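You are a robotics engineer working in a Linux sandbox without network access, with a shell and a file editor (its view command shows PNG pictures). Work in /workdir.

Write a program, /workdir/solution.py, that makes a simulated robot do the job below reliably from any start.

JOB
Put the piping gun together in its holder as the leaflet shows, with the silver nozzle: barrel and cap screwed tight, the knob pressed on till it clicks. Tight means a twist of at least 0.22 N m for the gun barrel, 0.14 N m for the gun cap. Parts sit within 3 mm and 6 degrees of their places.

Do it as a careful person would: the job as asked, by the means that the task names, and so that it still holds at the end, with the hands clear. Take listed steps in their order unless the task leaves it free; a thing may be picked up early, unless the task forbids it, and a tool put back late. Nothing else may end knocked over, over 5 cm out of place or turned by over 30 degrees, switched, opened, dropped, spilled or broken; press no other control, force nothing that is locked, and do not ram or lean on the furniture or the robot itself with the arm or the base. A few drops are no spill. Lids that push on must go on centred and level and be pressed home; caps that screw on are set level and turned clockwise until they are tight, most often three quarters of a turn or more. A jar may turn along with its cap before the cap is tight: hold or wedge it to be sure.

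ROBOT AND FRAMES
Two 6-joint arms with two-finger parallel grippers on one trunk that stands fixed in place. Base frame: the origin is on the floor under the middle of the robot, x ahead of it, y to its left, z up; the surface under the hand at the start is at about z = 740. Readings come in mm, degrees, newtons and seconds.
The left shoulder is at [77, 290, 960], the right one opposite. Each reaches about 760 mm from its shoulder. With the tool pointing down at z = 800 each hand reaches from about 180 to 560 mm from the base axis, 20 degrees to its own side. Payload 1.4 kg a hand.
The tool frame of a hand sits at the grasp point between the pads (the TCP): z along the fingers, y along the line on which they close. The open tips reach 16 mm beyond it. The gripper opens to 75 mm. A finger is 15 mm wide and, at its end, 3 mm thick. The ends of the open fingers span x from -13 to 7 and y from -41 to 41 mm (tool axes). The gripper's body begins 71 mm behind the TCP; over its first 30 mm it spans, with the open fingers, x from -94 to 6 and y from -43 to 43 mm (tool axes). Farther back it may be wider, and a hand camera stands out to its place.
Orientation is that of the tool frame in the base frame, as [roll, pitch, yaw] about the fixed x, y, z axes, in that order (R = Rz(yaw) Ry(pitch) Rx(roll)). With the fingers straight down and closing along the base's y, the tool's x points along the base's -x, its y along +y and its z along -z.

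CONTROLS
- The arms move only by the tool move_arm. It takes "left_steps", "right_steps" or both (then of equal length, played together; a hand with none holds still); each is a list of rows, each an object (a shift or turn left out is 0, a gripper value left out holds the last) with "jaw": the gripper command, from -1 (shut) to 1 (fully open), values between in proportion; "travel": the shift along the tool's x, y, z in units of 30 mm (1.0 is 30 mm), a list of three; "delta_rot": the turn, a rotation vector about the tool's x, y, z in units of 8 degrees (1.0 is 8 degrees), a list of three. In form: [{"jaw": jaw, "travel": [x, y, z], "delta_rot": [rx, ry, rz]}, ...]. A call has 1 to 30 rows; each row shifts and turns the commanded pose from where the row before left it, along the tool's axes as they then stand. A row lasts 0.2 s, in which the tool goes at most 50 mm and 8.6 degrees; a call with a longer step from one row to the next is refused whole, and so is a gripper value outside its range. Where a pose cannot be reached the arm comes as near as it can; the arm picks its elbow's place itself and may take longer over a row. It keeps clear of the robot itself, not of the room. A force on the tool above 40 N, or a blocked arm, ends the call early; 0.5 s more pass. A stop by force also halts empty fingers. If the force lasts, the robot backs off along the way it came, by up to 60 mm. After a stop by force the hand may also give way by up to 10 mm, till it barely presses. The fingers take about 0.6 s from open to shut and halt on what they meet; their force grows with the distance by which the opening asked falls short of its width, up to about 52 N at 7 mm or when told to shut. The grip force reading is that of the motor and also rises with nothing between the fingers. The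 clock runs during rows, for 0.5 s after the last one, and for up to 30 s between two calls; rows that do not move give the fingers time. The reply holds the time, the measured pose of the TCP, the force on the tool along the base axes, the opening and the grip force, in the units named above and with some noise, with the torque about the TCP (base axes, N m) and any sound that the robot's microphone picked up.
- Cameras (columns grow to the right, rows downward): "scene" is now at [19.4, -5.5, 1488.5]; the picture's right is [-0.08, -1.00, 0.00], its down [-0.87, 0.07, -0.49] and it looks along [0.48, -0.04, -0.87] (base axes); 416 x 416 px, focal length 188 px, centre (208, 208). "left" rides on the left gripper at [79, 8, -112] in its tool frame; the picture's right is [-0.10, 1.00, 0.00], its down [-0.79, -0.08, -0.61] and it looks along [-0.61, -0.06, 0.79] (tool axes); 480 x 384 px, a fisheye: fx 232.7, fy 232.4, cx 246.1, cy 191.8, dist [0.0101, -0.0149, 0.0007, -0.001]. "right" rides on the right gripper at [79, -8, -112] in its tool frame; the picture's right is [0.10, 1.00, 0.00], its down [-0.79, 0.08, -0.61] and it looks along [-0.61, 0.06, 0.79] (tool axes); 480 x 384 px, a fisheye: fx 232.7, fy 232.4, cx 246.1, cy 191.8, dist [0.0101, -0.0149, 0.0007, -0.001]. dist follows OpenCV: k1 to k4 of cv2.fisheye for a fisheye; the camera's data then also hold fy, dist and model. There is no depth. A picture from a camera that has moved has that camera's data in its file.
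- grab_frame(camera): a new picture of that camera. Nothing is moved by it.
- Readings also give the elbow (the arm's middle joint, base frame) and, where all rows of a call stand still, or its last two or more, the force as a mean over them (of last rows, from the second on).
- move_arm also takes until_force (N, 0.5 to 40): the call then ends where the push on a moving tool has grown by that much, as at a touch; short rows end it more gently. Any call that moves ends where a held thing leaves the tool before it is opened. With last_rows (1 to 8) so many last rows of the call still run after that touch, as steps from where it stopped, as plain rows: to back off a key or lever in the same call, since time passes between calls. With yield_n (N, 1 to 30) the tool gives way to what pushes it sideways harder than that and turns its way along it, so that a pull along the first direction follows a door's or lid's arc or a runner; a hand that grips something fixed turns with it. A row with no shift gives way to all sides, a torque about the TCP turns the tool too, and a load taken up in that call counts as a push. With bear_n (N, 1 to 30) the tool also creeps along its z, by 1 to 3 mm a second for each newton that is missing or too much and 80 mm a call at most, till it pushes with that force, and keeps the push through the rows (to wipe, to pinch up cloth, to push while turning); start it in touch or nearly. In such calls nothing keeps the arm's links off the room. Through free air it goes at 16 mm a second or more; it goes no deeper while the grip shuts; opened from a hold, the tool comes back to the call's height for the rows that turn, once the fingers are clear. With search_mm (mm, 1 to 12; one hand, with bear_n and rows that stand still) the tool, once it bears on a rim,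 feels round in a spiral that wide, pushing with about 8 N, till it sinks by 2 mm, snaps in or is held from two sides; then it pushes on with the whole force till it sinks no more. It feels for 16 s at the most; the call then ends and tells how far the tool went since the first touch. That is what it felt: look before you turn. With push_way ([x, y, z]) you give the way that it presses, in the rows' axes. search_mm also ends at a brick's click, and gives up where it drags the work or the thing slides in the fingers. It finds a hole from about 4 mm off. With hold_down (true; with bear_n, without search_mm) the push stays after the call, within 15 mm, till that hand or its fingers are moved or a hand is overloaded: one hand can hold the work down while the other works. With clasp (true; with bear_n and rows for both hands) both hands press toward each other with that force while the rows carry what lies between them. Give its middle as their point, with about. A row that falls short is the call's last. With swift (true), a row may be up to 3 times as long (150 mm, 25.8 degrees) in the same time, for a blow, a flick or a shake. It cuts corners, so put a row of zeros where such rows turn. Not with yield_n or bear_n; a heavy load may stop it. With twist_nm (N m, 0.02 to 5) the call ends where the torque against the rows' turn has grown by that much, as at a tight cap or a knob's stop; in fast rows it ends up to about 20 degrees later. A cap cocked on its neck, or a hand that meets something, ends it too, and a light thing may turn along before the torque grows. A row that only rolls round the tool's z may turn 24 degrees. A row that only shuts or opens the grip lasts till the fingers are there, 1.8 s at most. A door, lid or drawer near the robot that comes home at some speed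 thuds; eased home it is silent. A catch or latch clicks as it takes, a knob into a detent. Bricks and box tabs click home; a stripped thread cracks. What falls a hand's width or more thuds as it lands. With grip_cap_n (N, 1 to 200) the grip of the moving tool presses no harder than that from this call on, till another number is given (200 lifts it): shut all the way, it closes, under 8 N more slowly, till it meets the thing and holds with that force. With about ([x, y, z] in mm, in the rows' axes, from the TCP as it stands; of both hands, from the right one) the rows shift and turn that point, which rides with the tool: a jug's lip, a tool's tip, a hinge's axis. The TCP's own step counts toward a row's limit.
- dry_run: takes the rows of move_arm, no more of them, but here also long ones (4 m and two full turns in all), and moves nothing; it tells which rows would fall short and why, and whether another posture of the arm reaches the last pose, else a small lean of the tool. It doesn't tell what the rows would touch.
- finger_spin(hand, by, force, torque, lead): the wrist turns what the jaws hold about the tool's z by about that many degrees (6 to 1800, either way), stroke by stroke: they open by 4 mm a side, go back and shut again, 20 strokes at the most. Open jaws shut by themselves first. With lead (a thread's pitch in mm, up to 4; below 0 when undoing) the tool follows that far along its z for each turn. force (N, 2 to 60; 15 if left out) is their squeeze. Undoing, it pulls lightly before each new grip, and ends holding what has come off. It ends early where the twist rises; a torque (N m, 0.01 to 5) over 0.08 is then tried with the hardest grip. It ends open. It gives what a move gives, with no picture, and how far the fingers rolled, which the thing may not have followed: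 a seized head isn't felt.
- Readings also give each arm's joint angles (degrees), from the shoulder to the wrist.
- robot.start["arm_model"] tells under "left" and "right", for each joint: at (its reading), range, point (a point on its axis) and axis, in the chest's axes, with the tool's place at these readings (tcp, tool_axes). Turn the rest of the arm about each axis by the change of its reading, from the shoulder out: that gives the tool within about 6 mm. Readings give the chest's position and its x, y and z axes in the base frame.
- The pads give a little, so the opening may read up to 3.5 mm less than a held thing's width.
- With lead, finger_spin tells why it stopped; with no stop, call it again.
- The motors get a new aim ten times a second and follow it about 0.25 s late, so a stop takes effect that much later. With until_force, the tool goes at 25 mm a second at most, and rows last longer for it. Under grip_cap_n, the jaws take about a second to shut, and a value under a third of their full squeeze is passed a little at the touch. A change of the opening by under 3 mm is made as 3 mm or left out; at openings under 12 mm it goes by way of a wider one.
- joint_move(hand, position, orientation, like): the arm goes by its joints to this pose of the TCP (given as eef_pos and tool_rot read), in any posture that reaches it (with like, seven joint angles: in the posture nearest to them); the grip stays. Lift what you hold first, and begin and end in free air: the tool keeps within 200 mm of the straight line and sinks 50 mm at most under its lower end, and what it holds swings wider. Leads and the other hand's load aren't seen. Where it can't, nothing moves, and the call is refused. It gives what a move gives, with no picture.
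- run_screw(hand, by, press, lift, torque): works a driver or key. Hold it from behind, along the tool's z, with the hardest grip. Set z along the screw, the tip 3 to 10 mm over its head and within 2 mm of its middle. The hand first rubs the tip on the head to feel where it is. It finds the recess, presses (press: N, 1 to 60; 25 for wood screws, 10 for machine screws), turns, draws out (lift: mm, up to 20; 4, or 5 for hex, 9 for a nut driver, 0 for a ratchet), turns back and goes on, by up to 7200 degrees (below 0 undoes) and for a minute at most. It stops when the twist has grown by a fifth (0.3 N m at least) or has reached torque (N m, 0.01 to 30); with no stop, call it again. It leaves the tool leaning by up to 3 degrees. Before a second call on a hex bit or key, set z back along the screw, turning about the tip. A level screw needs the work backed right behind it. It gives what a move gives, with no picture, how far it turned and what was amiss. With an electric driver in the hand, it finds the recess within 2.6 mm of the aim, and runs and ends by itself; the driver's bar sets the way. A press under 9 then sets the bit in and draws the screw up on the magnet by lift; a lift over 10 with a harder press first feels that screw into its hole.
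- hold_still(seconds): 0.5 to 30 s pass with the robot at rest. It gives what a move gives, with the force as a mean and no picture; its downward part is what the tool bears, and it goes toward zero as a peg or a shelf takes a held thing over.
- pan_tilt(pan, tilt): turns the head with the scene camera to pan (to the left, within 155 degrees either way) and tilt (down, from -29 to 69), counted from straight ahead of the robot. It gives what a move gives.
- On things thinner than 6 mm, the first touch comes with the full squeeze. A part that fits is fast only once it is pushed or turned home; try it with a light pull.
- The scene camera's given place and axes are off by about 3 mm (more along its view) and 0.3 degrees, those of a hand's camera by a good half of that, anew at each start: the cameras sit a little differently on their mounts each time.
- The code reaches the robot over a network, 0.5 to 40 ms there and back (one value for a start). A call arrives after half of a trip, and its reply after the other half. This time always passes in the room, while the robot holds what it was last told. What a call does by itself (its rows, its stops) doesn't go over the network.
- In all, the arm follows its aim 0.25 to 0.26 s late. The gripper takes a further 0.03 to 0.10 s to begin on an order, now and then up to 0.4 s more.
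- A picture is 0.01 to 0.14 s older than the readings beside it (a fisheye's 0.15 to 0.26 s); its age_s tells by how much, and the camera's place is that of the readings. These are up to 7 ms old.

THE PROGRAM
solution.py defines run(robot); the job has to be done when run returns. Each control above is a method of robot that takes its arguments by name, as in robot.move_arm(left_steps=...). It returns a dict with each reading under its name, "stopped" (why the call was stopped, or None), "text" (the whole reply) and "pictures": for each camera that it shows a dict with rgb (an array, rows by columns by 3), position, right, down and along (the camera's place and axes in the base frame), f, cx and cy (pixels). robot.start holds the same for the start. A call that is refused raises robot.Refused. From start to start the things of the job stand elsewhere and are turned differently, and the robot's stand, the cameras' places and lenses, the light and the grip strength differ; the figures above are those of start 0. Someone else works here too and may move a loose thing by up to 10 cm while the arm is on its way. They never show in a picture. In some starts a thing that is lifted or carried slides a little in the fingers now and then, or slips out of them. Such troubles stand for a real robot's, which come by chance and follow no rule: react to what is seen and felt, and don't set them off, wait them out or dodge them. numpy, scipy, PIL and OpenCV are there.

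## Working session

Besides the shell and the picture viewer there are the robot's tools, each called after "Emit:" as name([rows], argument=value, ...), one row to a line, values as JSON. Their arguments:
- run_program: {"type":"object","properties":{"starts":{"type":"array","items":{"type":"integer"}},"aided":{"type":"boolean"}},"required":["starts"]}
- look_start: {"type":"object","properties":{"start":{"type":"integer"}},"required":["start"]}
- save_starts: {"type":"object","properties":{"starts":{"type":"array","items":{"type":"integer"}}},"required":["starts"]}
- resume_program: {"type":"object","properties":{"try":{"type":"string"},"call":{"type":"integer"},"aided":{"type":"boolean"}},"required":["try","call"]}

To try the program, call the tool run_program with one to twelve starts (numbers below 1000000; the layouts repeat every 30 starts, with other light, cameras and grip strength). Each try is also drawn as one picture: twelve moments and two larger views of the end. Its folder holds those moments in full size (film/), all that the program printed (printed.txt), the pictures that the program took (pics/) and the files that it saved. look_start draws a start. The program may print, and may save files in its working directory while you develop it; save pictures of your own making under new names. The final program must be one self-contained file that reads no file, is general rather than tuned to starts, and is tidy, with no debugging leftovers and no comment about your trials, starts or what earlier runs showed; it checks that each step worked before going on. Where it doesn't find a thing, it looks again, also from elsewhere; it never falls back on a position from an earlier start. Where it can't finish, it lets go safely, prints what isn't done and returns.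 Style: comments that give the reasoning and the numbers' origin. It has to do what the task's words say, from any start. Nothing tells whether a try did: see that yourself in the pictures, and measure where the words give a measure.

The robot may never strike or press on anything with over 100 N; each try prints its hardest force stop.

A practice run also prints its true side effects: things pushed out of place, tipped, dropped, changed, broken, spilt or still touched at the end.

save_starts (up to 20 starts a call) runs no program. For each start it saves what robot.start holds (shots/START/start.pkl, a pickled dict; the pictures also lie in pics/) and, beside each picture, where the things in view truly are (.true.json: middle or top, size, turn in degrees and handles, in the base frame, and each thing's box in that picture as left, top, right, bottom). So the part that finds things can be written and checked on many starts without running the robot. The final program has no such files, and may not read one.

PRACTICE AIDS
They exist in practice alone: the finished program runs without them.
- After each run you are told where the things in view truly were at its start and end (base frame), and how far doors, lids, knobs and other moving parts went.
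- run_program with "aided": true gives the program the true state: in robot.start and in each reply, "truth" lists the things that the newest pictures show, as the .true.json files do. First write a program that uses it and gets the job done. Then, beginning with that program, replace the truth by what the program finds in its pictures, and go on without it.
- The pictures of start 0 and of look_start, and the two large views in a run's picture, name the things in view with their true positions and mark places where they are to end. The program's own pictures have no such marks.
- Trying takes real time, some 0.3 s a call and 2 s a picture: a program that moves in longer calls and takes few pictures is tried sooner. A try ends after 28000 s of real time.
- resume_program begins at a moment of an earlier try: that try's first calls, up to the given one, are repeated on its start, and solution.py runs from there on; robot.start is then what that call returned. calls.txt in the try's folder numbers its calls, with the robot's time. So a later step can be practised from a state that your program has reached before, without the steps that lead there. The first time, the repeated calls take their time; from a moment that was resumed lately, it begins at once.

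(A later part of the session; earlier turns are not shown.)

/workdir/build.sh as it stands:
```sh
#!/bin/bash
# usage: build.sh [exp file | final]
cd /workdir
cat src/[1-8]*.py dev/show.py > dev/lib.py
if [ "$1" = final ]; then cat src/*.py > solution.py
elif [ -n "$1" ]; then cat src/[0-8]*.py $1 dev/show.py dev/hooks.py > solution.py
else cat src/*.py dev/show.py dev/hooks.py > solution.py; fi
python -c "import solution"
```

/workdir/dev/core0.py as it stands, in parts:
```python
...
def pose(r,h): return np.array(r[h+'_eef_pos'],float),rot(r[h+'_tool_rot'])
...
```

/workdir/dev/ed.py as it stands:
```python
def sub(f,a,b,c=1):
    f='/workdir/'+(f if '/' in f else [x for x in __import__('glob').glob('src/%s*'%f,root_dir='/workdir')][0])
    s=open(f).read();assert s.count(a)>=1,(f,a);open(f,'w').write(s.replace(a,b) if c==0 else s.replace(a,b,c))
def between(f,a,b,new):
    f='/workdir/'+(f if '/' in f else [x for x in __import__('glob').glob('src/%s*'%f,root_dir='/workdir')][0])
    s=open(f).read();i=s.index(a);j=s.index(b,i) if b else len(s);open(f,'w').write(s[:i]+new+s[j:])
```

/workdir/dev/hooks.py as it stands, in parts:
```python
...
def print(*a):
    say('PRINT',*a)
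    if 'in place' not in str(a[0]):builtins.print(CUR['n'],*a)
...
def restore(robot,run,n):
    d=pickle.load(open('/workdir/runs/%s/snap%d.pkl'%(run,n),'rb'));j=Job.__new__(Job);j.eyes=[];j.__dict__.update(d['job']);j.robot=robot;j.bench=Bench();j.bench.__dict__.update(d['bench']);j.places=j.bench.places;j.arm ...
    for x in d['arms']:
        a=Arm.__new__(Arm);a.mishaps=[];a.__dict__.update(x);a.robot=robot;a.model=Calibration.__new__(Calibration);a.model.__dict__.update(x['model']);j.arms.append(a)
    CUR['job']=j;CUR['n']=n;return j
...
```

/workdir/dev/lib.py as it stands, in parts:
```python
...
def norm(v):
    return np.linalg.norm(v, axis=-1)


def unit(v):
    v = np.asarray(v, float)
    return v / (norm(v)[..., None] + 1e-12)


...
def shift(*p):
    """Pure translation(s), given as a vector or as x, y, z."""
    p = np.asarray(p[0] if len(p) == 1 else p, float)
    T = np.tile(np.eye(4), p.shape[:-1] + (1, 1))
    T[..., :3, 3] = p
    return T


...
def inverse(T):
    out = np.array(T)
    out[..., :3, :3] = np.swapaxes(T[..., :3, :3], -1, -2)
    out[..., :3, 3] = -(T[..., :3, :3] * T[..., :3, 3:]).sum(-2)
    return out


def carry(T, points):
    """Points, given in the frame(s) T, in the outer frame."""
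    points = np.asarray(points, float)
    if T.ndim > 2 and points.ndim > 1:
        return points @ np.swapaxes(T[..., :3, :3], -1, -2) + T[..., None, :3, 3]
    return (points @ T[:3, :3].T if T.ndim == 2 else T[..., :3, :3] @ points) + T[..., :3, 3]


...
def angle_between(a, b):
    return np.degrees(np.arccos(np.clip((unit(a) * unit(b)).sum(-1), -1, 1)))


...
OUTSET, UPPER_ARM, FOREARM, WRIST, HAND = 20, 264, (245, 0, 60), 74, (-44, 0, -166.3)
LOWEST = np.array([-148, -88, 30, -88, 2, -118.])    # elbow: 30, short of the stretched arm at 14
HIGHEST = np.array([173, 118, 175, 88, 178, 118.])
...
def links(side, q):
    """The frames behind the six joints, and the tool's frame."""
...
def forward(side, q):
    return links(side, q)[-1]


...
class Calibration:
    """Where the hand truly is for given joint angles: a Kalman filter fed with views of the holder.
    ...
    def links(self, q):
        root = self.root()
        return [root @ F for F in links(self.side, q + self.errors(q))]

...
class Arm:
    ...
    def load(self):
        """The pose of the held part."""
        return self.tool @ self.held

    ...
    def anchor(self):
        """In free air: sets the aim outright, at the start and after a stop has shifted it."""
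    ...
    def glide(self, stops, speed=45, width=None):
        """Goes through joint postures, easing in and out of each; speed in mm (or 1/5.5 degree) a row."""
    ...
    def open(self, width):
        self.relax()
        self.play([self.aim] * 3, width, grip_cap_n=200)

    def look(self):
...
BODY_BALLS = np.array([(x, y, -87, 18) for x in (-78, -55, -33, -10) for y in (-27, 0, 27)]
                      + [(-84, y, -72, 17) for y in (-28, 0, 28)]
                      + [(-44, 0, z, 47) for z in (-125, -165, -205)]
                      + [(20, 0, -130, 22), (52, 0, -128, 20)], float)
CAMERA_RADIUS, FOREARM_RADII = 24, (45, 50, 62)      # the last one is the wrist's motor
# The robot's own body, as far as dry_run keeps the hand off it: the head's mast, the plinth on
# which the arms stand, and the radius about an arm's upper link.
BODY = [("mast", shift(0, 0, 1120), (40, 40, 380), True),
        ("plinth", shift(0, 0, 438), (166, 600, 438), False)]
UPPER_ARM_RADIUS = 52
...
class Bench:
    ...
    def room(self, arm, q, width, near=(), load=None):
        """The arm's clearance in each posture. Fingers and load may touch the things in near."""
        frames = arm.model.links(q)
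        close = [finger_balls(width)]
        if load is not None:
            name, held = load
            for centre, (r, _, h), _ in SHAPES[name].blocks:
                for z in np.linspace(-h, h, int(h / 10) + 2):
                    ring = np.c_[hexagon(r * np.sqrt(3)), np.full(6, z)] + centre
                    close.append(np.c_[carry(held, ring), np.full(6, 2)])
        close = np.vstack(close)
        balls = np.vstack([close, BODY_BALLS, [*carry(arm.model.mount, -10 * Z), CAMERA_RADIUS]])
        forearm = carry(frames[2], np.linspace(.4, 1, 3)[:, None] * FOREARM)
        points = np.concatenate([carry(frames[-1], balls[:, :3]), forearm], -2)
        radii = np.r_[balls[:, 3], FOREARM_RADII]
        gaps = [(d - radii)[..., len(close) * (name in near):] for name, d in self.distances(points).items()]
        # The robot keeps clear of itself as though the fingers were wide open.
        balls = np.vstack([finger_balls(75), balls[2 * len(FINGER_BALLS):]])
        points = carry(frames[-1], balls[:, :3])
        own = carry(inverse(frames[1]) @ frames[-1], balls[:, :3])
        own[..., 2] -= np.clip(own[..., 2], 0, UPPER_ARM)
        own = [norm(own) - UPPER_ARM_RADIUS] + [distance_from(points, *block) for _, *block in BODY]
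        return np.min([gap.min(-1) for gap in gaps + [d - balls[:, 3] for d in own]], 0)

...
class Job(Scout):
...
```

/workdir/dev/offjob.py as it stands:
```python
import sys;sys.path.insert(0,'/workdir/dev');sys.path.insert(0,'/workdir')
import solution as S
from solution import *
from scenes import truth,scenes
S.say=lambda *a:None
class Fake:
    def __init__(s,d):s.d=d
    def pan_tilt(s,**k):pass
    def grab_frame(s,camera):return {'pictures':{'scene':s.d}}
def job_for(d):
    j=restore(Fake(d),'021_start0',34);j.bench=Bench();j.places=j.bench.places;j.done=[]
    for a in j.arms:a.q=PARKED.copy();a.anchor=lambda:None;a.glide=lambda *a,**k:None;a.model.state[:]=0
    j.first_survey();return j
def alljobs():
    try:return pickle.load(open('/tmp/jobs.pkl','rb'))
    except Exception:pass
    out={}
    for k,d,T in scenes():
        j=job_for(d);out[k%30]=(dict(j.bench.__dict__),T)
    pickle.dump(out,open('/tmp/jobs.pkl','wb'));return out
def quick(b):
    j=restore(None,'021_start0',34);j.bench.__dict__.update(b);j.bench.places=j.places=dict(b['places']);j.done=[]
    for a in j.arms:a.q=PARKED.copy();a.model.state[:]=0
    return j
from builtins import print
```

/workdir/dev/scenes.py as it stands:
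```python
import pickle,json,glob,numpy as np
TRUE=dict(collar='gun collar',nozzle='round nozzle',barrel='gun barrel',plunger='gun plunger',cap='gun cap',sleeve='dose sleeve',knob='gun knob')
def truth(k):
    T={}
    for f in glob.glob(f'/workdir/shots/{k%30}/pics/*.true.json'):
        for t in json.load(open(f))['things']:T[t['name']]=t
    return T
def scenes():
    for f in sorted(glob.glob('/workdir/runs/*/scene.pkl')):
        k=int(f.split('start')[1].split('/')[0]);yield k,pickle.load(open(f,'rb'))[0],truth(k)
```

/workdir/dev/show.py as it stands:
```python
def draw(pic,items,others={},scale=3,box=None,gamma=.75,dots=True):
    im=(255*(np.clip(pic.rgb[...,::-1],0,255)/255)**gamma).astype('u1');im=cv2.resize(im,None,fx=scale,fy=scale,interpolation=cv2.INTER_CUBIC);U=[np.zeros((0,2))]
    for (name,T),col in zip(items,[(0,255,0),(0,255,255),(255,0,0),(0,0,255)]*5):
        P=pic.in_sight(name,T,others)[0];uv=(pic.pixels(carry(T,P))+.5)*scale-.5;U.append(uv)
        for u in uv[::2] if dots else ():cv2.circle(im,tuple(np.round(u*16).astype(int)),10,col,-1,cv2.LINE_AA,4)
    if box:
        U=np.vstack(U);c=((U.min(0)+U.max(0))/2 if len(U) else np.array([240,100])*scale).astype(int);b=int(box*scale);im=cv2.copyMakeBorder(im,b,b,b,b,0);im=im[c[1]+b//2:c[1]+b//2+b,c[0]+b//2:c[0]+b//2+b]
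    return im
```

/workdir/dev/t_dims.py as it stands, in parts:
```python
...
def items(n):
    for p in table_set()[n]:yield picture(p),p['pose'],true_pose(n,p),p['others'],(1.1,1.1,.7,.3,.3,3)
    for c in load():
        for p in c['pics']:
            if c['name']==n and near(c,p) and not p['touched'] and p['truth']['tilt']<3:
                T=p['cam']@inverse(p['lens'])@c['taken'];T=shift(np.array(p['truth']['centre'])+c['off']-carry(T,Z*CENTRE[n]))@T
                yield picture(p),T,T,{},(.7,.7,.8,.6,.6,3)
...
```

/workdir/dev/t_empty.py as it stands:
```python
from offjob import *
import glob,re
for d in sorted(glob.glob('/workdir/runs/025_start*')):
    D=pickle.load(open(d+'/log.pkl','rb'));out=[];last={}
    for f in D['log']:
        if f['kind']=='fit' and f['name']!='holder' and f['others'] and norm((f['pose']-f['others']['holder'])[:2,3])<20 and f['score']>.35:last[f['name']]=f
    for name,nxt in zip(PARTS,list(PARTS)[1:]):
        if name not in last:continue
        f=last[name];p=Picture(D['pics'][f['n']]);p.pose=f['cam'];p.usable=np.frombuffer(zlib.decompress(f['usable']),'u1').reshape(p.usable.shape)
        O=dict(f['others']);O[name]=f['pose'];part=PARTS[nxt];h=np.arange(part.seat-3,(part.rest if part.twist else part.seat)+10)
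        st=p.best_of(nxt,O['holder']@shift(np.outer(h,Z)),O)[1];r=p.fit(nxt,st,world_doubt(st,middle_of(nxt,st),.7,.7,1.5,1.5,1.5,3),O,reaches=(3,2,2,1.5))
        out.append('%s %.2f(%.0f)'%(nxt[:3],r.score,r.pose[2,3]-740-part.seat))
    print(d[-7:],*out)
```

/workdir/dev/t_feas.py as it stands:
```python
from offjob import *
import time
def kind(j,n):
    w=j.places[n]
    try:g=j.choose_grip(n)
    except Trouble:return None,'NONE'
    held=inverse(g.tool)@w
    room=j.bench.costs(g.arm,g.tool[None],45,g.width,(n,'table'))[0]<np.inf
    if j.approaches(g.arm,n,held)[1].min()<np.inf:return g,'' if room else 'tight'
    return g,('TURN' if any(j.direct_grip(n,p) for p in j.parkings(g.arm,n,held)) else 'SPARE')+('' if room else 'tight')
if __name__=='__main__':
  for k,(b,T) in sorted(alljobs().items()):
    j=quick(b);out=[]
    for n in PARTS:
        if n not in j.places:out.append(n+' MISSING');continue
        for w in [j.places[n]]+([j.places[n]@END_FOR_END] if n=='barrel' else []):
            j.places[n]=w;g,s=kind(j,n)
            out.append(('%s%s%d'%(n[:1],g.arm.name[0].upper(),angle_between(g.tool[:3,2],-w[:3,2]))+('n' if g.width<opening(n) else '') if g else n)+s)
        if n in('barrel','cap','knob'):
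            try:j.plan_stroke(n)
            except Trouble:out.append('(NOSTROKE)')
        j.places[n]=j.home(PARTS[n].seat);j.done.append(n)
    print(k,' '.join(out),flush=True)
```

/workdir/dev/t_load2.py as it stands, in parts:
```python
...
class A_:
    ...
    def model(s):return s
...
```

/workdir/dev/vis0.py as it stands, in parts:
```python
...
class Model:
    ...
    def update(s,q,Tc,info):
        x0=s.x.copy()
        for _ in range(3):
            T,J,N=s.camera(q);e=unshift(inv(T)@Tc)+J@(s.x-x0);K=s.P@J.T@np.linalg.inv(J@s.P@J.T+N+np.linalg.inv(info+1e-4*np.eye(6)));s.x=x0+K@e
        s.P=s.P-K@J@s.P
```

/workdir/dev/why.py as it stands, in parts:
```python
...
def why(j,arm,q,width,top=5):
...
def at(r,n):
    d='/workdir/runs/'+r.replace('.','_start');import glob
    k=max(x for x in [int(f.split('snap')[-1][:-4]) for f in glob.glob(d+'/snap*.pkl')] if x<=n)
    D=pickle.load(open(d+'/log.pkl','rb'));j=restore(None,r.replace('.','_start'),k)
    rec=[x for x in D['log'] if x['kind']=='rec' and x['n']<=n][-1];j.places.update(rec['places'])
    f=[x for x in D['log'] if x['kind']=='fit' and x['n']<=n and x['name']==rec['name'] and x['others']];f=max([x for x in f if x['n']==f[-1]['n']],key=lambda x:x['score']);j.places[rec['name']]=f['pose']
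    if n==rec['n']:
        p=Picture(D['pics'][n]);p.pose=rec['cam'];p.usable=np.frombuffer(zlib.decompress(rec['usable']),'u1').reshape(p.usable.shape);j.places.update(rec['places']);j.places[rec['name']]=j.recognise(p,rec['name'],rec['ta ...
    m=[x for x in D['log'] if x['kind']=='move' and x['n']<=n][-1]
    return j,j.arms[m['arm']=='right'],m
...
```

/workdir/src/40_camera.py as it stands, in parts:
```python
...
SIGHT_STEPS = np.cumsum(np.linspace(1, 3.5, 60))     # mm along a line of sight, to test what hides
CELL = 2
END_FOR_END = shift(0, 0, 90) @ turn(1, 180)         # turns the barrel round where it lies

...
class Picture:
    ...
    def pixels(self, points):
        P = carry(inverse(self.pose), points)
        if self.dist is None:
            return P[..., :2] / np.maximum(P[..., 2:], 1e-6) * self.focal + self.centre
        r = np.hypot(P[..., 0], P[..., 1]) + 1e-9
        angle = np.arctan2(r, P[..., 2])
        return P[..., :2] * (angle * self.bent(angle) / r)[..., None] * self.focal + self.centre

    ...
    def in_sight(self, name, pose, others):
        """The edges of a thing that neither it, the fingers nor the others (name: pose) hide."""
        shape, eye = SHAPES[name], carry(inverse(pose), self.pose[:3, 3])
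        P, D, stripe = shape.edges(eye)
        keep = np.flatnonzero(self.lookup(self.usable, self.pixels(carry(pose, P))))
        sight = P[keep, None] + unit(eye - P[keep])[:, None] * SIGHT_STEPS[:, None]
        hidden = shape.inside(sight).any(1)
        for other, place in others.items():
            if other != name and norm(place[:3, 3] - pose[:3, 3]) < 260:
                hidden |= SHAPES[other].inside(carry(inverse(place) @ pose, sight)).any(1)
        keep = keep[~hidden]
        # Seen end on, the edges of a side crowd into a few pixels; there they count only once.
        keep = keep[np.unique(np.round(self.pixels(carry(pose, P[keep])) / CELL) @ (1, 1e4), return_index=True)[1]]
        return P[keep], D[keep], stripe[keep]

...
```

```bash
cd /workdir/dev && sed -i 's/025_start/029_start/' t_empty.py && python t_empty.py; python why.py 029.115:616 029.115:619 029.115:622; grep -B3 -A3 "leant" ../runs/027_start61/dbg.txt | cut -c1-200 | head -30
```

```text
tart100 noz 0.40(-4) bar 0.12(-2) plu 0.00(-1) cap 0.20(10) sle 0.03(6) kno 0.06(-3)
tart102 noz 0.25(-2) bar 0.08(-3) plu 0.00(1) sle 0.06(-3) kno 0.06(10)
tart103 noz 0.34(-3) bar 0.17(-2) plu 0.07(9) cap 0.13(7) sle 0.08(5) kno 0.06(7)
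tart106 noz 0.31(-1) bar 0.13(-2) plu 0.06(-2) cap 0.18(13) sle 0.04(-4) kno 0.12(-3)
tart112 noz 0.13(-0) bar 0.09(-4) plu 0.06(-1) cap 0.14(10) sle 0.02(6) kno 0.03(7)
tart115 noz 0.33(-3) bar 0.08(18) plu 0.07(-3) cap 0.15(17) sle 0.02(9) kno 0.13(-4)
start86 noz 0.18(-1) bar 0.13(-4) plu 0.00(1) cap 0.10(7) sle 0.02(9) kno 0.03(8)
start87 noz 0.07(1) bar 0.13(-3) plu 0.06(-0) cap 0.12(18) sle 0.11(-4) kno 0.09(6)
start88 noz 0.43(-3) bar 0.10(-3) plu 0.02(7) cap 0.18(19) sle 0.06(-3) kno 0.03(-3)
start89 noz 0.30(2) bar 0.13(-2) plu 0.04(2) cap 0.13(19) sle 0.04(5) kno 0.12(5)
start98 noz 0.35(-1) bar 0.10(-4) plu 0.00(-1) cap 0.20(9) sle 0.05(-4) kno 0.04(6)
start99 noz 0.16(-2) bar 0.10(-3) plu 0.05(-3) cap 0.14(17) sle 0.08(4) kno 0.02(7)
029.115:616 [ 39.  35. 109.  48.  61.  55.] [0.8, -0.3, 2.0]
  27 holder [-84.  28. -72.  17.] [334. -42. 838.]
  27 cap [ -44.    0. -125.   47.] [313. -68. 902.]
  27 cap [-78.  27. -87.  18.] [335. -45. 854.]
  29 barrel [-78.  38. -68.  14.] [331. -31. 838.]
  29 barrel [-78.  27. -87.  18.] [335. -45. 854.]
  30 collar [-78.  38. -68.  14.] [331. -31. 838.]
  30 collar [-84.  28. -72.  17.] [334. -42. 838.]
  tool z [-0.42, 0.21, -0.88] x [-0.83, 0.29, 0.47] elbow [ 193. -187. 1175.] wrist [ 342.  -66. 1011.] [331. -77. 939.]
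029.115:619 [ 40.  36. 109.  40.  61.  55.] [-0.6, -1.1, 5.1]
  12 barrel [-84.  28. -72.  17.] [346. -28. 833.]
  12 barrel [-78.  38. -68.  14.] [343. -16. 833.]
  13 collar [-84.  28. -72.  17.] [346. -28. 833.]
  14 cap [ -44.    0. -125.   47.] [320. -58. 893.]
  15 collar [-78.  38. -68.  14.] [343. -16. 833.]
  17 cap [-78.  27. -87.  18.] [346. -32. 849.]
  18 knob [ -1. -29.  15.   2.] [223. -37. 782.]
  tool z [-0.35, 0.27, -0.9] x [-0.87, 0.26, 0.42] elbow [ 195. -183. 1172.] wrist [ 341.  -63. 1004.] [335. -69. 930.]
029.115:622 [ 40.  35. 117.  25.  60.  56.] [-4.1, -2.2, 6.0]
  -0 knob [  6. -29.  15.   2.] [218. -31. 759.]
  2 knob [  3. -30.   6.   4.] [223. -35. 766.]
  6 holder [-84.  28. -72.  17.] [342. -30. 819.]
  10 collar [-84.  28. -72.  17.] [342. -30. 819.]
  11 holder [-78.  38. -68.  14.] [338. -18. 820.]
  11 collar [-78.  38. -68.  14.] [338. -18. 820.]
  15 table [ -1. -29.  15.   2.] [224. -32. 756.]
  tool z [-0.27, 0.35, -0.89] x [-0.9, 0.22, 0.36] elbow [ 192. -186. 1175.] wrist [320. -80. 984.] [322. -80. 910.]
[859 1219] > pick knob
[859 1219] > turning_grip knob
[862 1225]   fit knob 0.63 d [-0.13 -0.37  1.3   0.04 -0.19  0.07] mid [244.5 193.8 749.5] tilt 179.9 [242.0, 189.0, 752.0] yaw 131.0 tilt 180
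[863 1226] !! move_arm None {'the left forearm leant on something, up to 12 N': ''}
[864 1227] !! hold_still None {'the left forearm leant on something, up to 12 N': ''}
[865 1227]   fit knob 0.60 d [ 0.07  0.41  1.11  0.16 -0.15  0.11] mid [244.5 194.2 748.4] tilt 179.7 [242.0, 189.0, 752.0] yaw 131.0 tilt 180
[866 1228] !! move_arm None {'the left forearm leant on something, up to 34 N': '', 'hardest press of base, trunk or arm so far': '34 N'}
[867 1229] !! move_arm stopped in row 1 (left hand): the arm was blocked (forearm on something outside); the commanded pose is now the measured one {'the left forearm leant on something, up to 43 N': 
[867 1229] < pick TROUBLE stopped in row 1 (left hand): the arm was blocked (forearm on something outside); the commanded pose is now the measured one
[867 1229] < add TROUBLE stopped in row 1 (left hand): the arm was blocked (forearm on something outside); the commanded pose is now the measured one
[867 1229] PRINT Trouble: stopped in row 1 (left hand): the arm was blocked (forearm on something outside); the commanded pose is now the measured one.
[867 1229] > recover knob
[868 1230] !! move_arm None {'the left forearm leant on something, up to 5 N': '', 'hardest press of base, trunk or arm so far': '42 N', 'stops so far': 1}
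[869 1231] !! move_arm None {'the left forearm leant on something, up to 4 N': '', 'hardest press of base, trunk or arm so far': '42 N', 'stops so far': 1}
[870 1232] !! move_arm None {'hardest press of base, trunk or arm so far': '42 N', 'stops so far': 1}
[870 1232] > add knob
[870 1232] SNAP 
```

```bash
cd /workdir/dev && python - <<'E'
from why import *
for r,ns in (('029.115',(616,619,622,623,624,625,635,638,641,642,643,644)),('027.61',(860,863,866,867,868,869,870))):
    d='/workdir/runs/'+r.replace('.','_start');D=pickle.load(open(d+'/log.pkl','rb'));H=D['bench']['places']['holder']
    for n in ns:
        m=[x for x in D['log'] if x['kind']=='move' and x['n']<=n][-1];md=Calibration.__new__(Calibration);md.__dict__.update(D['models'][m['arm']=='right'])
        F=md.links(m['q']);top=carry(H,192*Z)
        print(r,n,m['arm'],m['q'],'lag',np.round(m['aim']-m['q'],1).tolist(),'in link3',carry(inverse(F[3]),top),'up',F[3][2,:3].round(2).tolist(),'link4',carry(inverse(F[4]),top))
E
ls ../start0/pics; python - <<'E'
import pickle,glob
print(glob.glob('/workdir/shots/*/start.pkl')[:2])
E
```

```text
029.115 616 right [ 39.  35. 109.  48.  61.  55.] lag [0.6, 1.0, 1.3, 1.6, -0.0, -0.5] in link3 [ 90.  23. -61.] up [-0.21, -0.01, 0.98] link4 [90. 27.  2.]
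029.115 619 right [ 40.  36. 109.  40.  61.  55.] lag [0.4, 3.8, 2.4, 3.6, -0.1, -0.3] in link3 [ 83.  19. -63.] up [-0.11, -0.01, 0.99] link4 [83. 22.  1.]
029.115 622 right [ 40.  35. 117.  25.  60.  56.] lag [0.7, 6.8, 3.7, 6.8, 0.7, -0.4] in link3 [100.  19. -55.] up [0.02, -0.01, 1.0] link4 [100.  25.   9.]
029.115 623 right [ 40.  35. 117.  25.  60.  57.] lag [0.0, 0.8, 0.5, 0.4, 0.5, -0.6] in link3 [ 97.  19. -63.] up [0.05, -0.01, 1.0] link4 [97. 22.  1.]
029.115 624 right [ 40.  35. 117.  25.  60.  57.] lag [0.0, 0.8, 0.5, 0.4, 0.5, -0.6] in link3 [ 97.  19. -63.] up [0.05, -0.01, 1.0] link4 [97. 22.  1.]
029.115 625 right [ 40.  29. 115.  33.  60.  57.] lag [-0.5, -0.9, 0.1, 1.0, -0.0, -0.5] in link3 [  93.   16. -103.] up [0.05, -0.01, 1.0] link4 [ 93.   0. -33.]
029.115 635 right [ 39.  36. 109.  47.  61.  55.] lag [0.3, 1.1, 1.2, 1.9, -0.1, -0.5] in link3 [ 90.  23. -61.] up [-0.21, -0.01, 0.98] link4 [90. 26.  2.]
029.115 638 right [ 40.  37. 109.  40.  61.  55.] lag [-0.1, 3.7, 2.5, 4.0, -0.1, -0.4] in link3 [ 82.  16. -63.] up [-0.11, -0.01, 0.99] link4 [82. 19.  3.]
029.115 641 right [ 40.  36. 117.  25.  60.  55.] lag [-0.0, 6.5, 3.7, 7.3, 1.3, -0.4] in link3 [100.  16. -53.] up [0.02, -0.01, 1.0] link4 [100.  25.  11.]
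029.115 642 right [ 40.  35. 117.  25.  59.  57.] lag [0.0, 1.0, 0.4, 0.7, 0.5, -1.0] in link3 [ 97.  16. -63.] up [0.05, -0.01, 1.0] link4 [97. 20.  2.]
029.115 643 right [ 40.  35. 117.  25.  59.  57.] lag [0.0, 1.1, 0.5, 0.4, 0.5, -1.2] in link3 [ 97.  16. -63.] up [0.05, -0.01, 1.0] link4 [97. 20.  2.]
029.115 644 right [ 40.  28. 115.  33.  59.  57.] lag [-0.5, -0.6, -0.0, 0.7, -0.1, -0.6] in link3 [  94.   13. -105.] up [0.05, -0.01, 1.0] link4 [ 94.  -3. -33.]
027.61 860 left [ 49.  50. 100.  70. 106. -16.] lag [0.1, -0.1, 0.4, 0.2, 0.3, 0.1] in link3 [ 8. 73. -6.] up [-0.68, 0.01, 0.74] link4 [ 8. 87. 49.]
027.61 863 left [ 50.  53.  99.  70. 106. -16.] lag [0.1, 2.1, 0.4, -3.4, 0.2, 0.1] in link3 [-3. 73.  3.] up [-0.69, 0.01, 0.72] link4 [-3. 90. 57.]
027.61 866 left [ 50.  55.  97.  74. 106. -16.] lag [0.1, 6.6, 0.9, -11.4, 0.2, 0.0] in link3 [-11.  73.   1.] up [-0.73, 0.01, 0.68] link4 [-11.  89.  55.]
027.61 867 left [ 50.  54.  97.  77. 106. -16.] lag [-0.1, -0.0, -0.0, 0.0, 0.0, -0.1] in link3 [-9. 73. -2.] up [-0.76, 0.01, 0.65] link4 [-9. 89. 52.]
027.61 868 left [ 50.  54.  97.  77. 106. -16.] lag [0.0, 0.0, 0.0, 0.2, 0.0, 0.0] in link3 [-9. 73. -2.] up [-0.75, 0.01, 0.66] link4 [-9. 89. 52.]
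027.61 869 left [ 50.  54.  97.  77. 106. -16.] lag [0.0, 0.0, 0.0, 0.2, 0.0, 0.0] in link3 [-9. 73. -2.] up [-0.75, 0.01, 0.66] link4 [-9. 89. 52.]
027.61 870 left [ 50.  48.  97.  80. 106. -16.] lag [-0.1, -1.2, -0.4, 3.4, 0.0, -0.1] in link3 [ 17.  73. -25.] up [-0.73, 0.01, 0.68] link4 [17. 83. 30.]
000_left.json
000_left.png
000_right.json
000_right.png
000_scene.json
000_scene.png
['/workdir/shots/3/start.pkl', '/workdir/shots/23/start.pkl']
```

View /workdir/runs/029_start115/film.png

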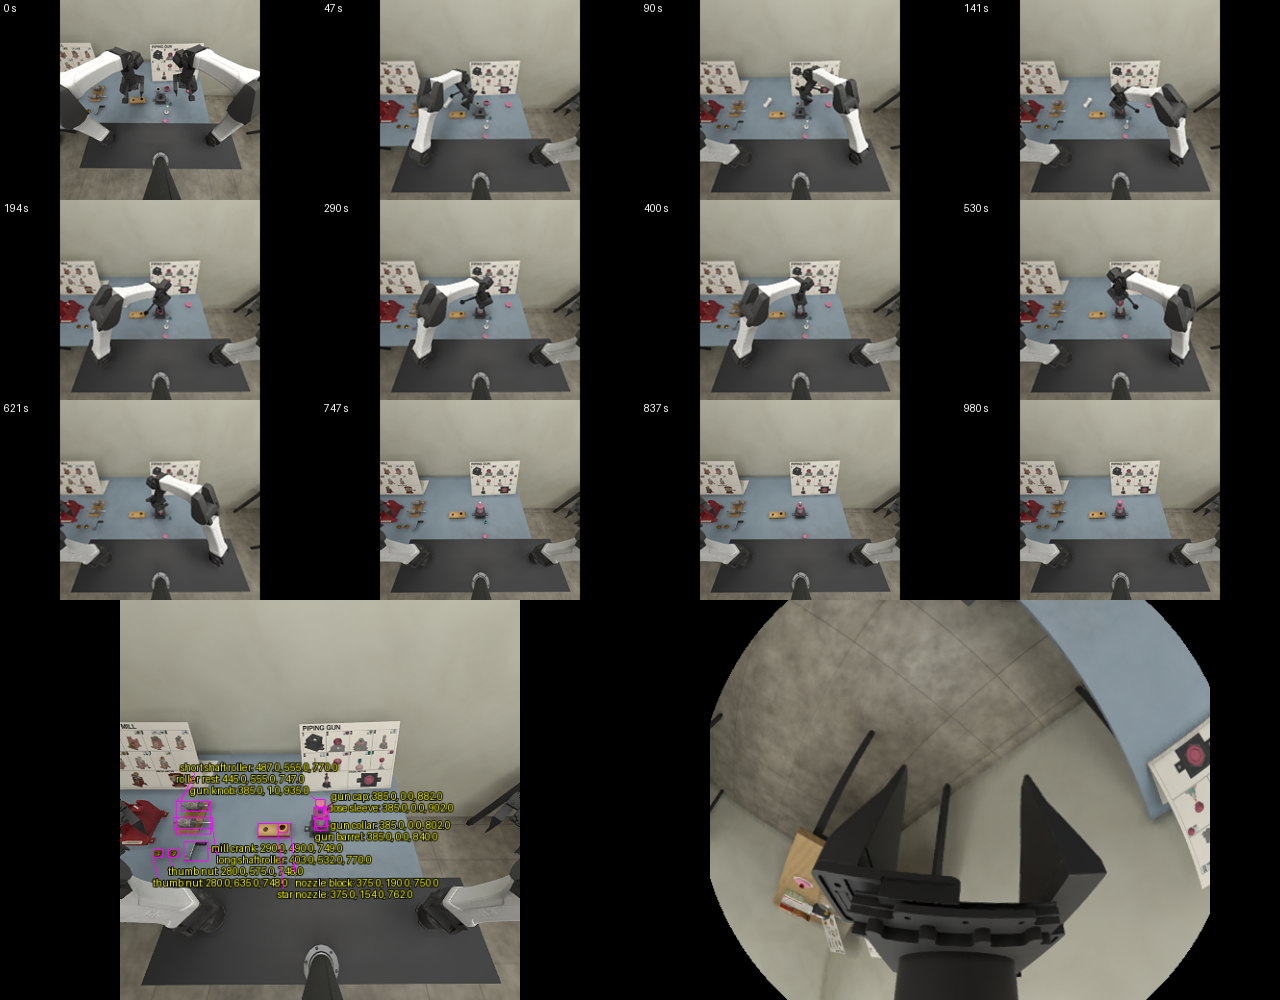

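```bash
cd /workdir && cat > exp/wrist.py <<'E'


def run(robot):
    job = Job(robot)
    L, R = job.arms
    for a in job.arms: a.anchor()
    # left hand looks sideways at the right wrist
    R.glide([np.array([20., 10, 85, 85, 90, 0])])
    out = []
    for q in ([15, 10, 85, 85, 150, -90], [15, 10, 85, 85, 150, 90], [15, 10, 85, 85, 30, 90], [15, 10, 85, 85, 30, -90]):
        q = np.array(q, float)
        T = forward(1, q) @ L.model.mount
        w = links(-1, R.q)[4][:3, 3]
        builtins.print(q, angle_between(T[:3, 2], w - T[:3, 3]), norm(w - T[:3, 3]), forward(1, q)[:3, 3])
E
cd dev; python - <<'E'
from offjob import *
j=restore(None,'021_start0',34);L,R=j.arms
for a in j.arms:a.model.state[:]=0
qr=np.array([10.,15,80,85,90,0]);w=links(-1,qr)[4][:3,3];print(w)
rng=np.random.default_rng(0);Q=rng.uniform(LOWEST+8,HIGHEST-8,(200000,6));Q[:,0]=rng.uniform(-20,40,len(Q));Q[:,1]=rng.uniform(-10,40,len(Q))
T=forward(1,Q);C=T@L.model.mount;d=w-C[:,:3,3];side=links(-1,qr)[3][:3,1]
ok=(angle_between(C[:,:3,2]-.4*C[:,:3,1],d)<12)&(norm(d)>230)&(norm(d)<330)&(norm(T[:,:3,3]-w)>200)&(T[:,2,3]>950)&(T[:,0,3]>220)&(T[:,0,3]<520)
a=angle_between(-d,side);a[~ok]=999
for k in np.argsort(a)[:4]:print(Q[k].round(),a[k].round(),norm(d[k]).round(),T[k,:3,3].round())
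E
```

```text
[ 392.5  -241.37 1179.42]
[30. 20. 51. 44. 30. 14.] 3.0 325.0 [ 369.  -48. 1239.]
[28. 17. 61. 32. 24.  7.] 3.0 327.0 [ 370.  -41. 1239.]
[ 23.  12.  92. -25.  24.  58.] 6.0 328.0 [ 396.  -27. 1213.]
[39. -5. 91. 12. 56.  3.] 7.0 319.0 [ 345.  -50. 1227.]
```

```bash
cd /workdir && cat > exp/wrist.py <<'E'


def run(robot):
    job = Job(robot)
    L, R = job.arms
    for a in job.arms: a.anchor()
    R.glide([np.array([10., 15, 80, 85, 90, 0])])
    L.glide([np.array([15., 12, 60, 60, 60, 10]), np.array([28., 17, 61, 32, 24, 7])])
    out = []
    for q in ([10., 15, 80, 85, 90, 0], [10., 15, 80, 85, 90, -90], [10., 15, 80, 40, 120, -90]):
        R.glide([np.array(q)])
        p = L.look()
        out.append(dict(data=CUR['pic'], pose=p.pose, q=R.q))
    pickle.dump(out, open('wrist.pkl', 'wb'))
E
./build.sh exp/wrist.py
```

```text
(no output)
```

Emit:
run_program(starts=[0], aided=true)

```text
start 0: the program ran to its end; ended at 21 s after 13 calls; force stops 0; side effects: none; picture: runs/030_start0/film.png
truly, at the start (base frame, mm): gun collar middle [531.0, 153.0, 752.0], turned -13.0 degrees; round nozzle middle [599.0, 1.0, 757.0], turned -54.0 degrees; gun plunger middle [312.0, -96.0, 807.0], turned -128.0 degrees; dose sleeve middle [398.0, -134.0, 751.0], turned -141.0 degrees; gun barrel middle [290.0, 85.0, 760.0], turned -85.0 degrees; gun cap middle [374.0, -243.0, 749.0], turned 12.0 degrees; gun knob middle [538.0, -53.0, 752.0], turned -97.0 degrees; star nozzle middle [425.0, 154.0, 762.0], turned -90.0 degrees; nozzle block middle [425.0, 190.0, 750.0], turned -90.0 degrees; mill crank middle [340.0, 490.0, 749.0], turned 0.0 degrees
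truly, at the end (base frame, mm): gun collar middle [531.0, 153.0, 752.0], turned -13.0 degrees; round nozzle middle [599.0, 1.0, 757.0], turned -54.0 degrees; gun plunger middle [312.0, -96.0, 807.0], turned -128.0 degrees; dose sleeve middle [398.0, -134.0, 751.0], turned -141.0 degrees; gun barrel middle [290.0, 85.0, 760.0], turned -85.0 degrees; gun cap middle [374.0, -243.0, 749.0], turned 12.0 degrees; gun knob middle [538.0, -53.0, 752.0], turned -97.0 degrees
```

```bash
cd /workdir && ./build.sh && cat > dev/t_wrist.py <<'E'
from offjob import *
out=[]
for e in pickle.load(open('/workdir/runs/030_start0/wrist.pkl','rb')):
    p=Picture(e['data']);p.pose=e['pose'];F=links(-1,e['q']);Zm=2.2
    c=p.pixels(F[4][:3,3]);M=np.array([[Zm,0,300-c[0]*Zm],[0,Zm,300-c[1]*Zm]])
    im=cv2.warpAffine(p.rgb,M,(600,600),flags=cv2.INTER_CUBIC);im=(255*np.clip(im/255,0,1)**.6).astype('u1');raw=im.copy()
    def ball(P,r,col):
        u=M@np.r_[p.pixels(P),1];d=P-p.pose[:3,3];e2=unit(np.cross(d,Z));R=norm(M@np.r_[p.pixels(P+r*e2),1]-u);cv2.circle(im,tuple(u.round().astype(int)),int(R),col,1)
    for b in BODY_BALLS:ball(carry(F[-1],b[:3]),b[3],(0,255,0))
    for t,r in zip(np.linspace(.4,1,3),FOREARM_RADII):ball(carry(F[2],t*np.array(FOREARM)),r,(255,0,0))
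    for x in range(-60,101,20):
        for z in range(-120,41,20):
            u=M@np.r_[p.pixels(carry(F[3],(x,0,z))),1];cv2.circle(im,tuple(u.round().astype(int)),3 if x==0 or z==0 else 1,(255,255,0),-1)
    ball(carry(F[3],(55,0,-74)),48,(0,255,255))
    out.append(np.vstack([raw,im]))
cv2.imwrite('/workdir/v/a.png',np.hstack(out)[...,::-1])
E
cd dev; python t_wrist.py
```

```text
(no output)
```

View /workdir/v/a.png

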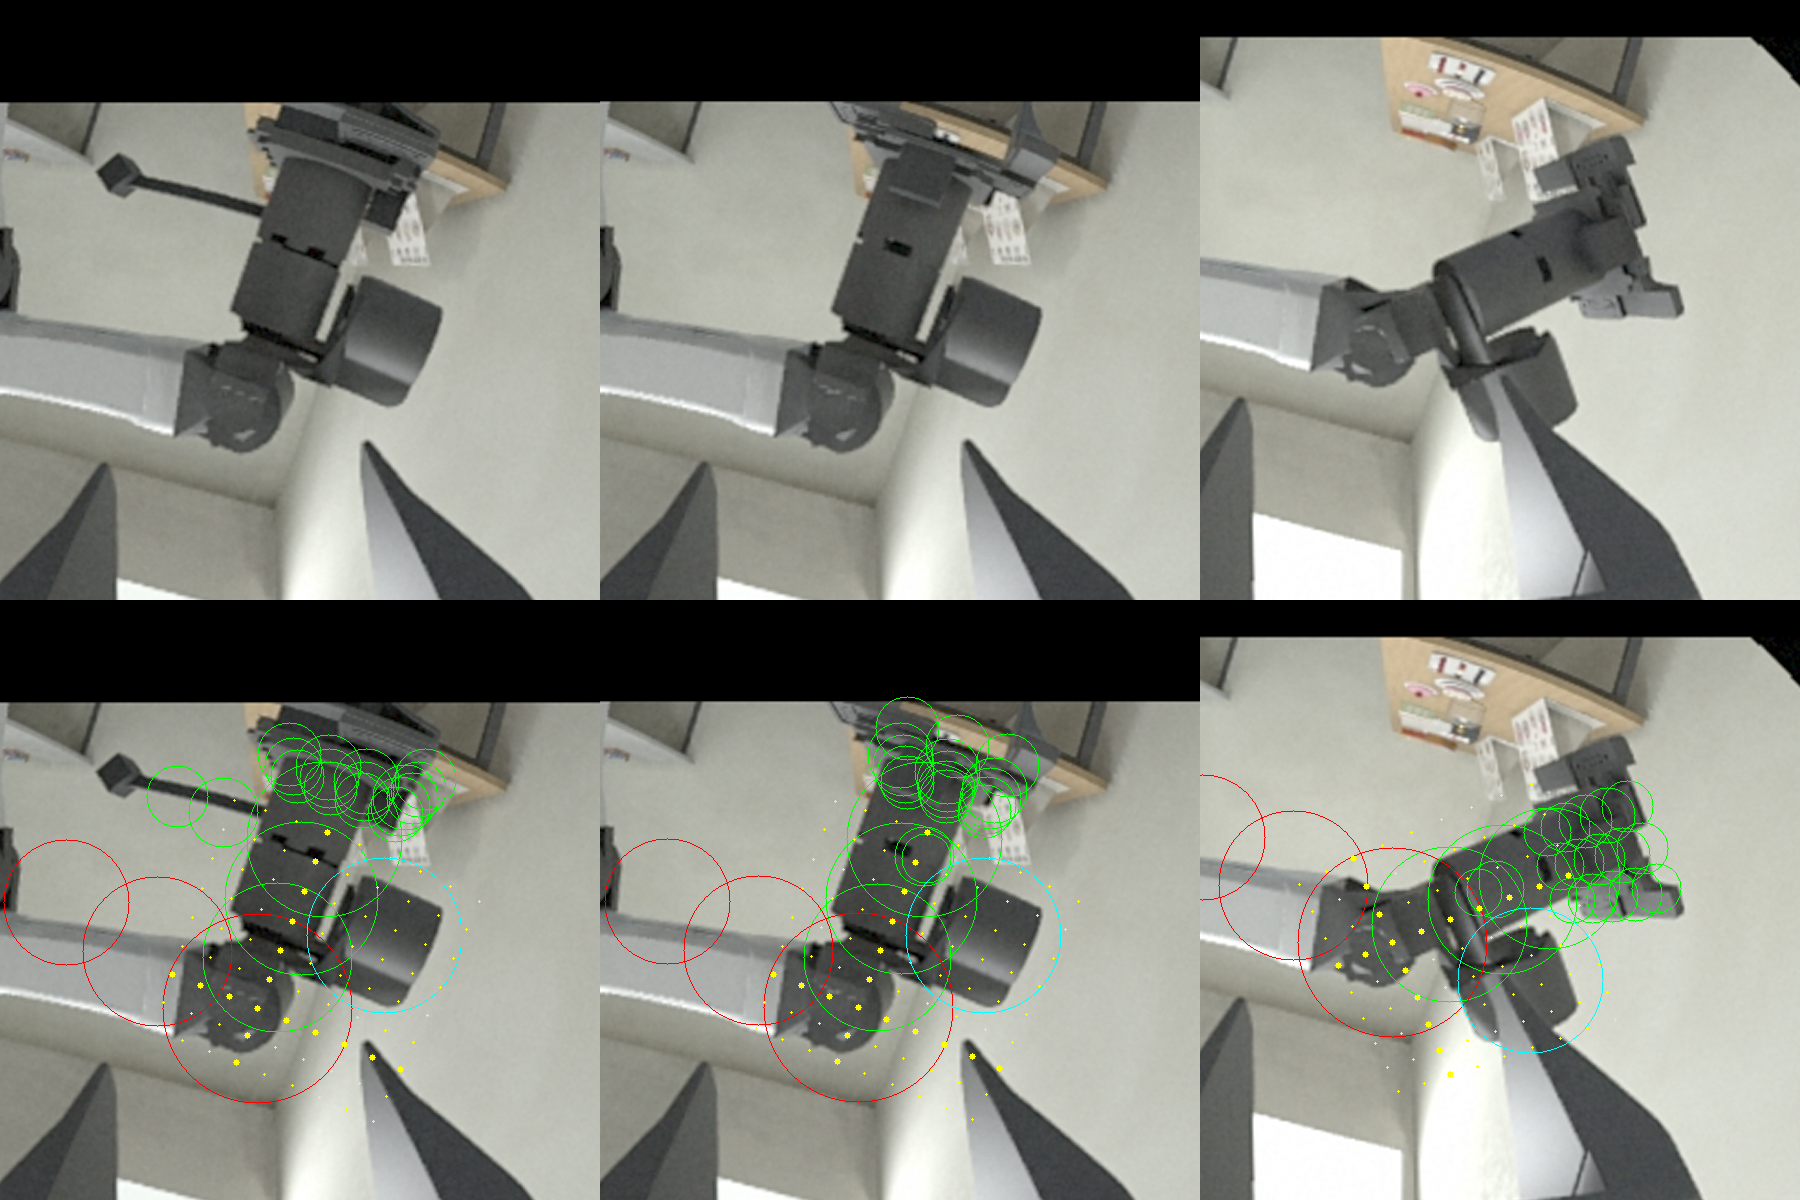

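```bash
cd /workdir && PYTHONPATH=dev python - <<'E'
from ed import *
sub('70','''CAMERA_RADIUS, FOREARM_RADII = 24, (45, 50, 62)      # the last one is the wrist's motor
''','''CAMERA_RADIUS = 24
# The forearm, and the motor that juts out from the wrist, by the link whose frame they are in.
ARM_BALLS = {2: np.array([(x, 0, 60, 45) for x in (105, 175, 245)]), 3: np.array([(68, 0, -74, 50)])}
''')
sub('70','''        forearm = carry(frames[2], np.linspace(.4, 1, 3)[:, None] * FOREARM)
        points = np.concatenate([carry(frames[-1], balls[:, :3]), forearm], -2)
        radii = np.r_[balls[:, 3], FOREARM_RADII]
''','''        groups = {-1: balls, **ARM_BALLS}
        points = np.concatenate([carry(frames[k], group[:, :3]) for k, group in groups.items()], -2)
        radii = np.vstack(list(groups.values()))[:, 3]
''')
sub('40','''        keep = keep[np.unique(np.round(self.pixels(carry(pose, P[keep])) / CELL) @ (1, 1e4), return_index=True)[1]]
''','''        cells = np.round(self.pixels(carry(pose, P[keep])) / 2) @ (1, 1e4)
        keep = keep[np.unique(cells, return_index=True)[1]]
''')
sub('40','CELL = 2\n','')
E
sed -i 's/carry(fr\[2\],np.linspace(.4,1,3)\[:,None\]\*FOREARM)\]);B=np.vstack(\[balls,.*$/*[carry(fr[k],g[:,:3]) for k,g in ARM_BALLS.items()]]);B=np.vstack([balls,*ARM_BALLS.values()])/' dev/why.py
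./build.sh; cd dev; python why.py 029.115:616 029.115:619 029.102:150 | cut -c1-150; python - <<'E'
from why import *
d='/workdir/runs/027_start61';D=pickle.load(open(d+'/log.pkl','rb'));j=restore(None,'027_start61',870)
for n in (860,863,866):
    m=[x for x in D['log'] if x['kind']=='move' and x['n']<=n][-1];why(j,j.arms[0],m['q'],m['w'],2)
E
python t_feas.py > /tmp/f1.txt; cat /tmp/f1.txt
```

```text
029.115:616 [ 39.  35. 109.  48.  61.  55.] [0.8, -0.3, 2.0]
  -25 sleeve [ 68.   0. -74.  50.] [382. -34. 924.]
  -22 plunger [ 68.   0. -74.  50.] [382. -34. 924.]
  -16 cap [ 68.   0. -74.  50.] [382. -34. 924.]
  -8 barrel [ 68.   0. -74.  50.] [382. -34. 924.]
  27 holder [-84.  28. -72.  17.] [334. -42. 838.]
  27 cap [ -44.    0. -125.   47.] [313. -68. 902.]
  29 barrel [-78.  38. -68.  14.] [331. -31. 838.]
  tool z [-0.42, 0.21, -0.88] x [-0.83, 0.29, 0.47] elbow [ 193. -187. 1175.] wrist [ 342.  -66. 1011.] [331. -77. 939.]
029.115:619 [ 40.  36. 109.  40.  61.  55.] [-0.6, -1.1, 5.1]
  -33 sleeve [ 68.   0. -74.  50.] [387. -26. 923.]
  -31 plunger [ 68.   0. -74.  50.] [387. -26. 923.]
  -18 cap [ 68.   0. -74.  50.] [387. -26. 923.]
  -12 barrel [ 68.   0. -74.  50.] [387. -26. 923.]
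  12 barrel [-84.  28. -72.  17.] [346. -28. 833.]
  13 collar [-84.  28. -72.  17.] [346. -28. 833.]
  14 cap [ -44.    0. -125.   47.] [320. -58. 893.]
  tool z [-0.35, 0.27, -0.9] x [-0.87, 0.26, 0.42] elbow [ 195. -183. 1172.] wrist [ 341.  -63. 1004.] [335. -69. 930.]
029.102:150 [ 68.  52.  69.  68.  96. -81.] [-0.2, 0.4, -0.1]
  12 plinth [-84.  28. -72.  17.] [195.  97. 874.]
  14 plinth [-78.  41. -68.  14.] [194.  82. 874.]
  25 barrel [ -1. -32.  15.   2.] [302.  93. 794.]
  26 barrel [  6. -32.  15.   2.] [309.  89. 795.]
  52 table [ -1. -32.  15.   2.] [302.  93. 794.]
  54 table [  6. -32.  15.   2.] [309.  89. 795.]
  93 holder [  6. -32.  15.   2.] [309.  89. 795.]
  tool z [0.07, -0.23, -0.97] x [0.88, -0.44, 0.17] elbow [ 150.  -84. 1119.] wrist [ 240.  138. 1041.] [236. 125. 968.]
  -2 holder [ 68.   0. -74.  50.] [333.   9. 840.]
  2 barrel [ 68.   0. -74.  50.] [333.   9. 840.]
  tool z [-0.24, 0.66, -0.71] x [-0.24, 0.67, 0.7] elbow [ 216.  137. 1125.] wrist [332.   9. 941.] [299.  47. 886.]
  -14 holder [ 68.   0. -74.  50.] [332.  10. 826.]
  -3 collar [ 68.   0. -74.  50.] [332.  10. 826.]
  tool z [-0.25, 0.67, -0.7] x [-0.23, 0.66, 0.72] elbow [ 221.  131. 1116.] wrist [333.   7. 926.] [300.  46. 873.]
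  -17 holder [ 68.   0. -74.  50.] [333.   8. 822.]
  -4 collar [ 68.   0. -74.  50.] [333.   8. 822.]
  tool z [-0.28, 0.7, -0.66] x [-0.21, 0.63, 0.75] elbow [ 224.  128. 1109.] wrist [337.   2. 922.] [302.  43. 872.]
0 cL20 nR40 bL80 bL60 pR30 cR20 sR20 kR20
1 cL30 nR30 bR90 bR55 pR30 cR20 sL20 kL20
2 cL20 nL20 bL70 bL60 pR40 cL30 sR30 kR30
3 cL0 nL20 bR45 bL65n pR30 cR20 sR30 kL20
4 cL20 nL20 bR80 bL60 pL40 cR30 sL40 kR30
5 cL20 nL20 bL90 bL60 pL50 cR30 sR20 kL30
6 cL10 nL30 bL80n bR45 pR30 cR20 sR40 kL20
7 cR15 nR0 bR80 bR70n pR40 cR20 sR30 kR40
8 cR20 nR20 bR45 bL80n pR20 cR20 sR20 kR20
9 cL20 nL20 bL60 bL70 pL50 cR30 sL20 kL20
10 cR20 nR20 bL80 bL80 pR30 cL30 sR20 kR30
11 cL20 nL20 bR60 bL45 pR30 cR30 sR20 kR20
12 cL0 nL20 bR80 bL80 pR40 cL30 sR30 kR30
13 cR20 nR20 bL55 bR65n pR30 cR20 sR20 kR20
14 cL20 nL20 bL104TURN bL70 pR40 cR40 sL20 kL20
15 cL30 nL20 bR80 bL80 pR30 cR20 sR40 kL30
16 cL20 nL20 bL65 bL119TURN pL50 cL30 sR40 kL20
17 cR20 nR20 bL55 bL119TURN pR30 cL30 sR40 kR40
18 cL15 nL20 bL80n bL70 pL40 cL20 sR30 kL20
19 cL20 nL20 bR80 bR80 pR30 cL30 sR20 kR20
20 cR20 nR20 bR55 bR70 pR50 cR20 sR30 kR40
21 cL30 nR30 bL45 bR55 pR40 cR20 sR40 kR20
22 cL20 nL20 bR80n bL65 pR30 cR20 sR20 kR20
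23 cL20 nL20 bR65 bL60 pR20 cR20 sR20 kR20
24 cL20 nL20 bR60 bR70 pL30 cL30 sL20 kL40
25 cR30 nL20 bL80 bL45 pR30 cR30 sR40 kL30
26 cL40 nL20 bL60 bR45 pR30 cR20 sR20 kR20
27 cL30 nR20 bL60 bR70 pR30 cR20 sR30 kR20
28 cR20 nL20 bL60 bR45 pR20 cR30 sR20 kR20
29 cL15 nL20 bL60 bL70 pL20 cL20 sL40 kL30
```

```bash
cd /workdir && PYTHONPATH=dev python - <<'E'
from ed import *
sub('70','shift(0, 0, 438), (166, 600, 438)','shift(0, 0, 438), (174, 600, 438)')
E
./build.sh; cd dev; (python t_feas2.py 1 move 2 > /tmp/f2.txt &); python t_feas.py > /tmp/f1b.txt; diff /tmp/f1.txt /tmp/f1b.txt | grep '>' ; python t_feas2.py 2 drop 1; sleep 20; cat /tmp/f2.txt
```

```text
> 1 cL15 nR30 bR90 bR55 pR30 cR20 sL20 kL20
> 3 cL20 nL20 bR45 bL65n pR30 cR20 sR30 kL20
> 8 cR20 nR20 bR45 bL80n pR20 cR10 sR20 kR20
> 12 cL20 nL20 bR80 bL80 pR40 cL30 sR30 kR30
> 22 cL10 nL20 bR80n bL65 pR30 cR20 sR20 kR20
> 23 cL20 nL20 bR65 bL60 pR20 cR10 sR20 kR20
15 collar NONE [444.  91. 764.] [-1.   0.2  0. ] [(0, 4), ('holder', 6)]
27 barrel NONE [494. -52. 760.] [0. 1. 0.] [('holder', 5), ('collar', 26)]
collar {'TURNtight': 2, 'TURN': 13, '': 14, 'NONE': 1}
nozzle {'': 27, 'TURN': 3}
barrel {'': 26, 'TURN': 2, 'tight': 1, 'NONE': 1}
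plunger {'': 20, 'TURN': 10}
cap {'TURN': 6, '': 23, 'tight': 1}
sleeve {'TURN': 3, '': 27}
knob {'': 24, 'TURNtight': 1, 'TURN': 5}
collar {'': 57, 'tight': 3}
nozzle {'': 60}
barrel {'': 54, 'TURN': 6}
plunger {'': 60}
cap {'': 60}
sleeve {'': 60}
knob {'': 60}
```

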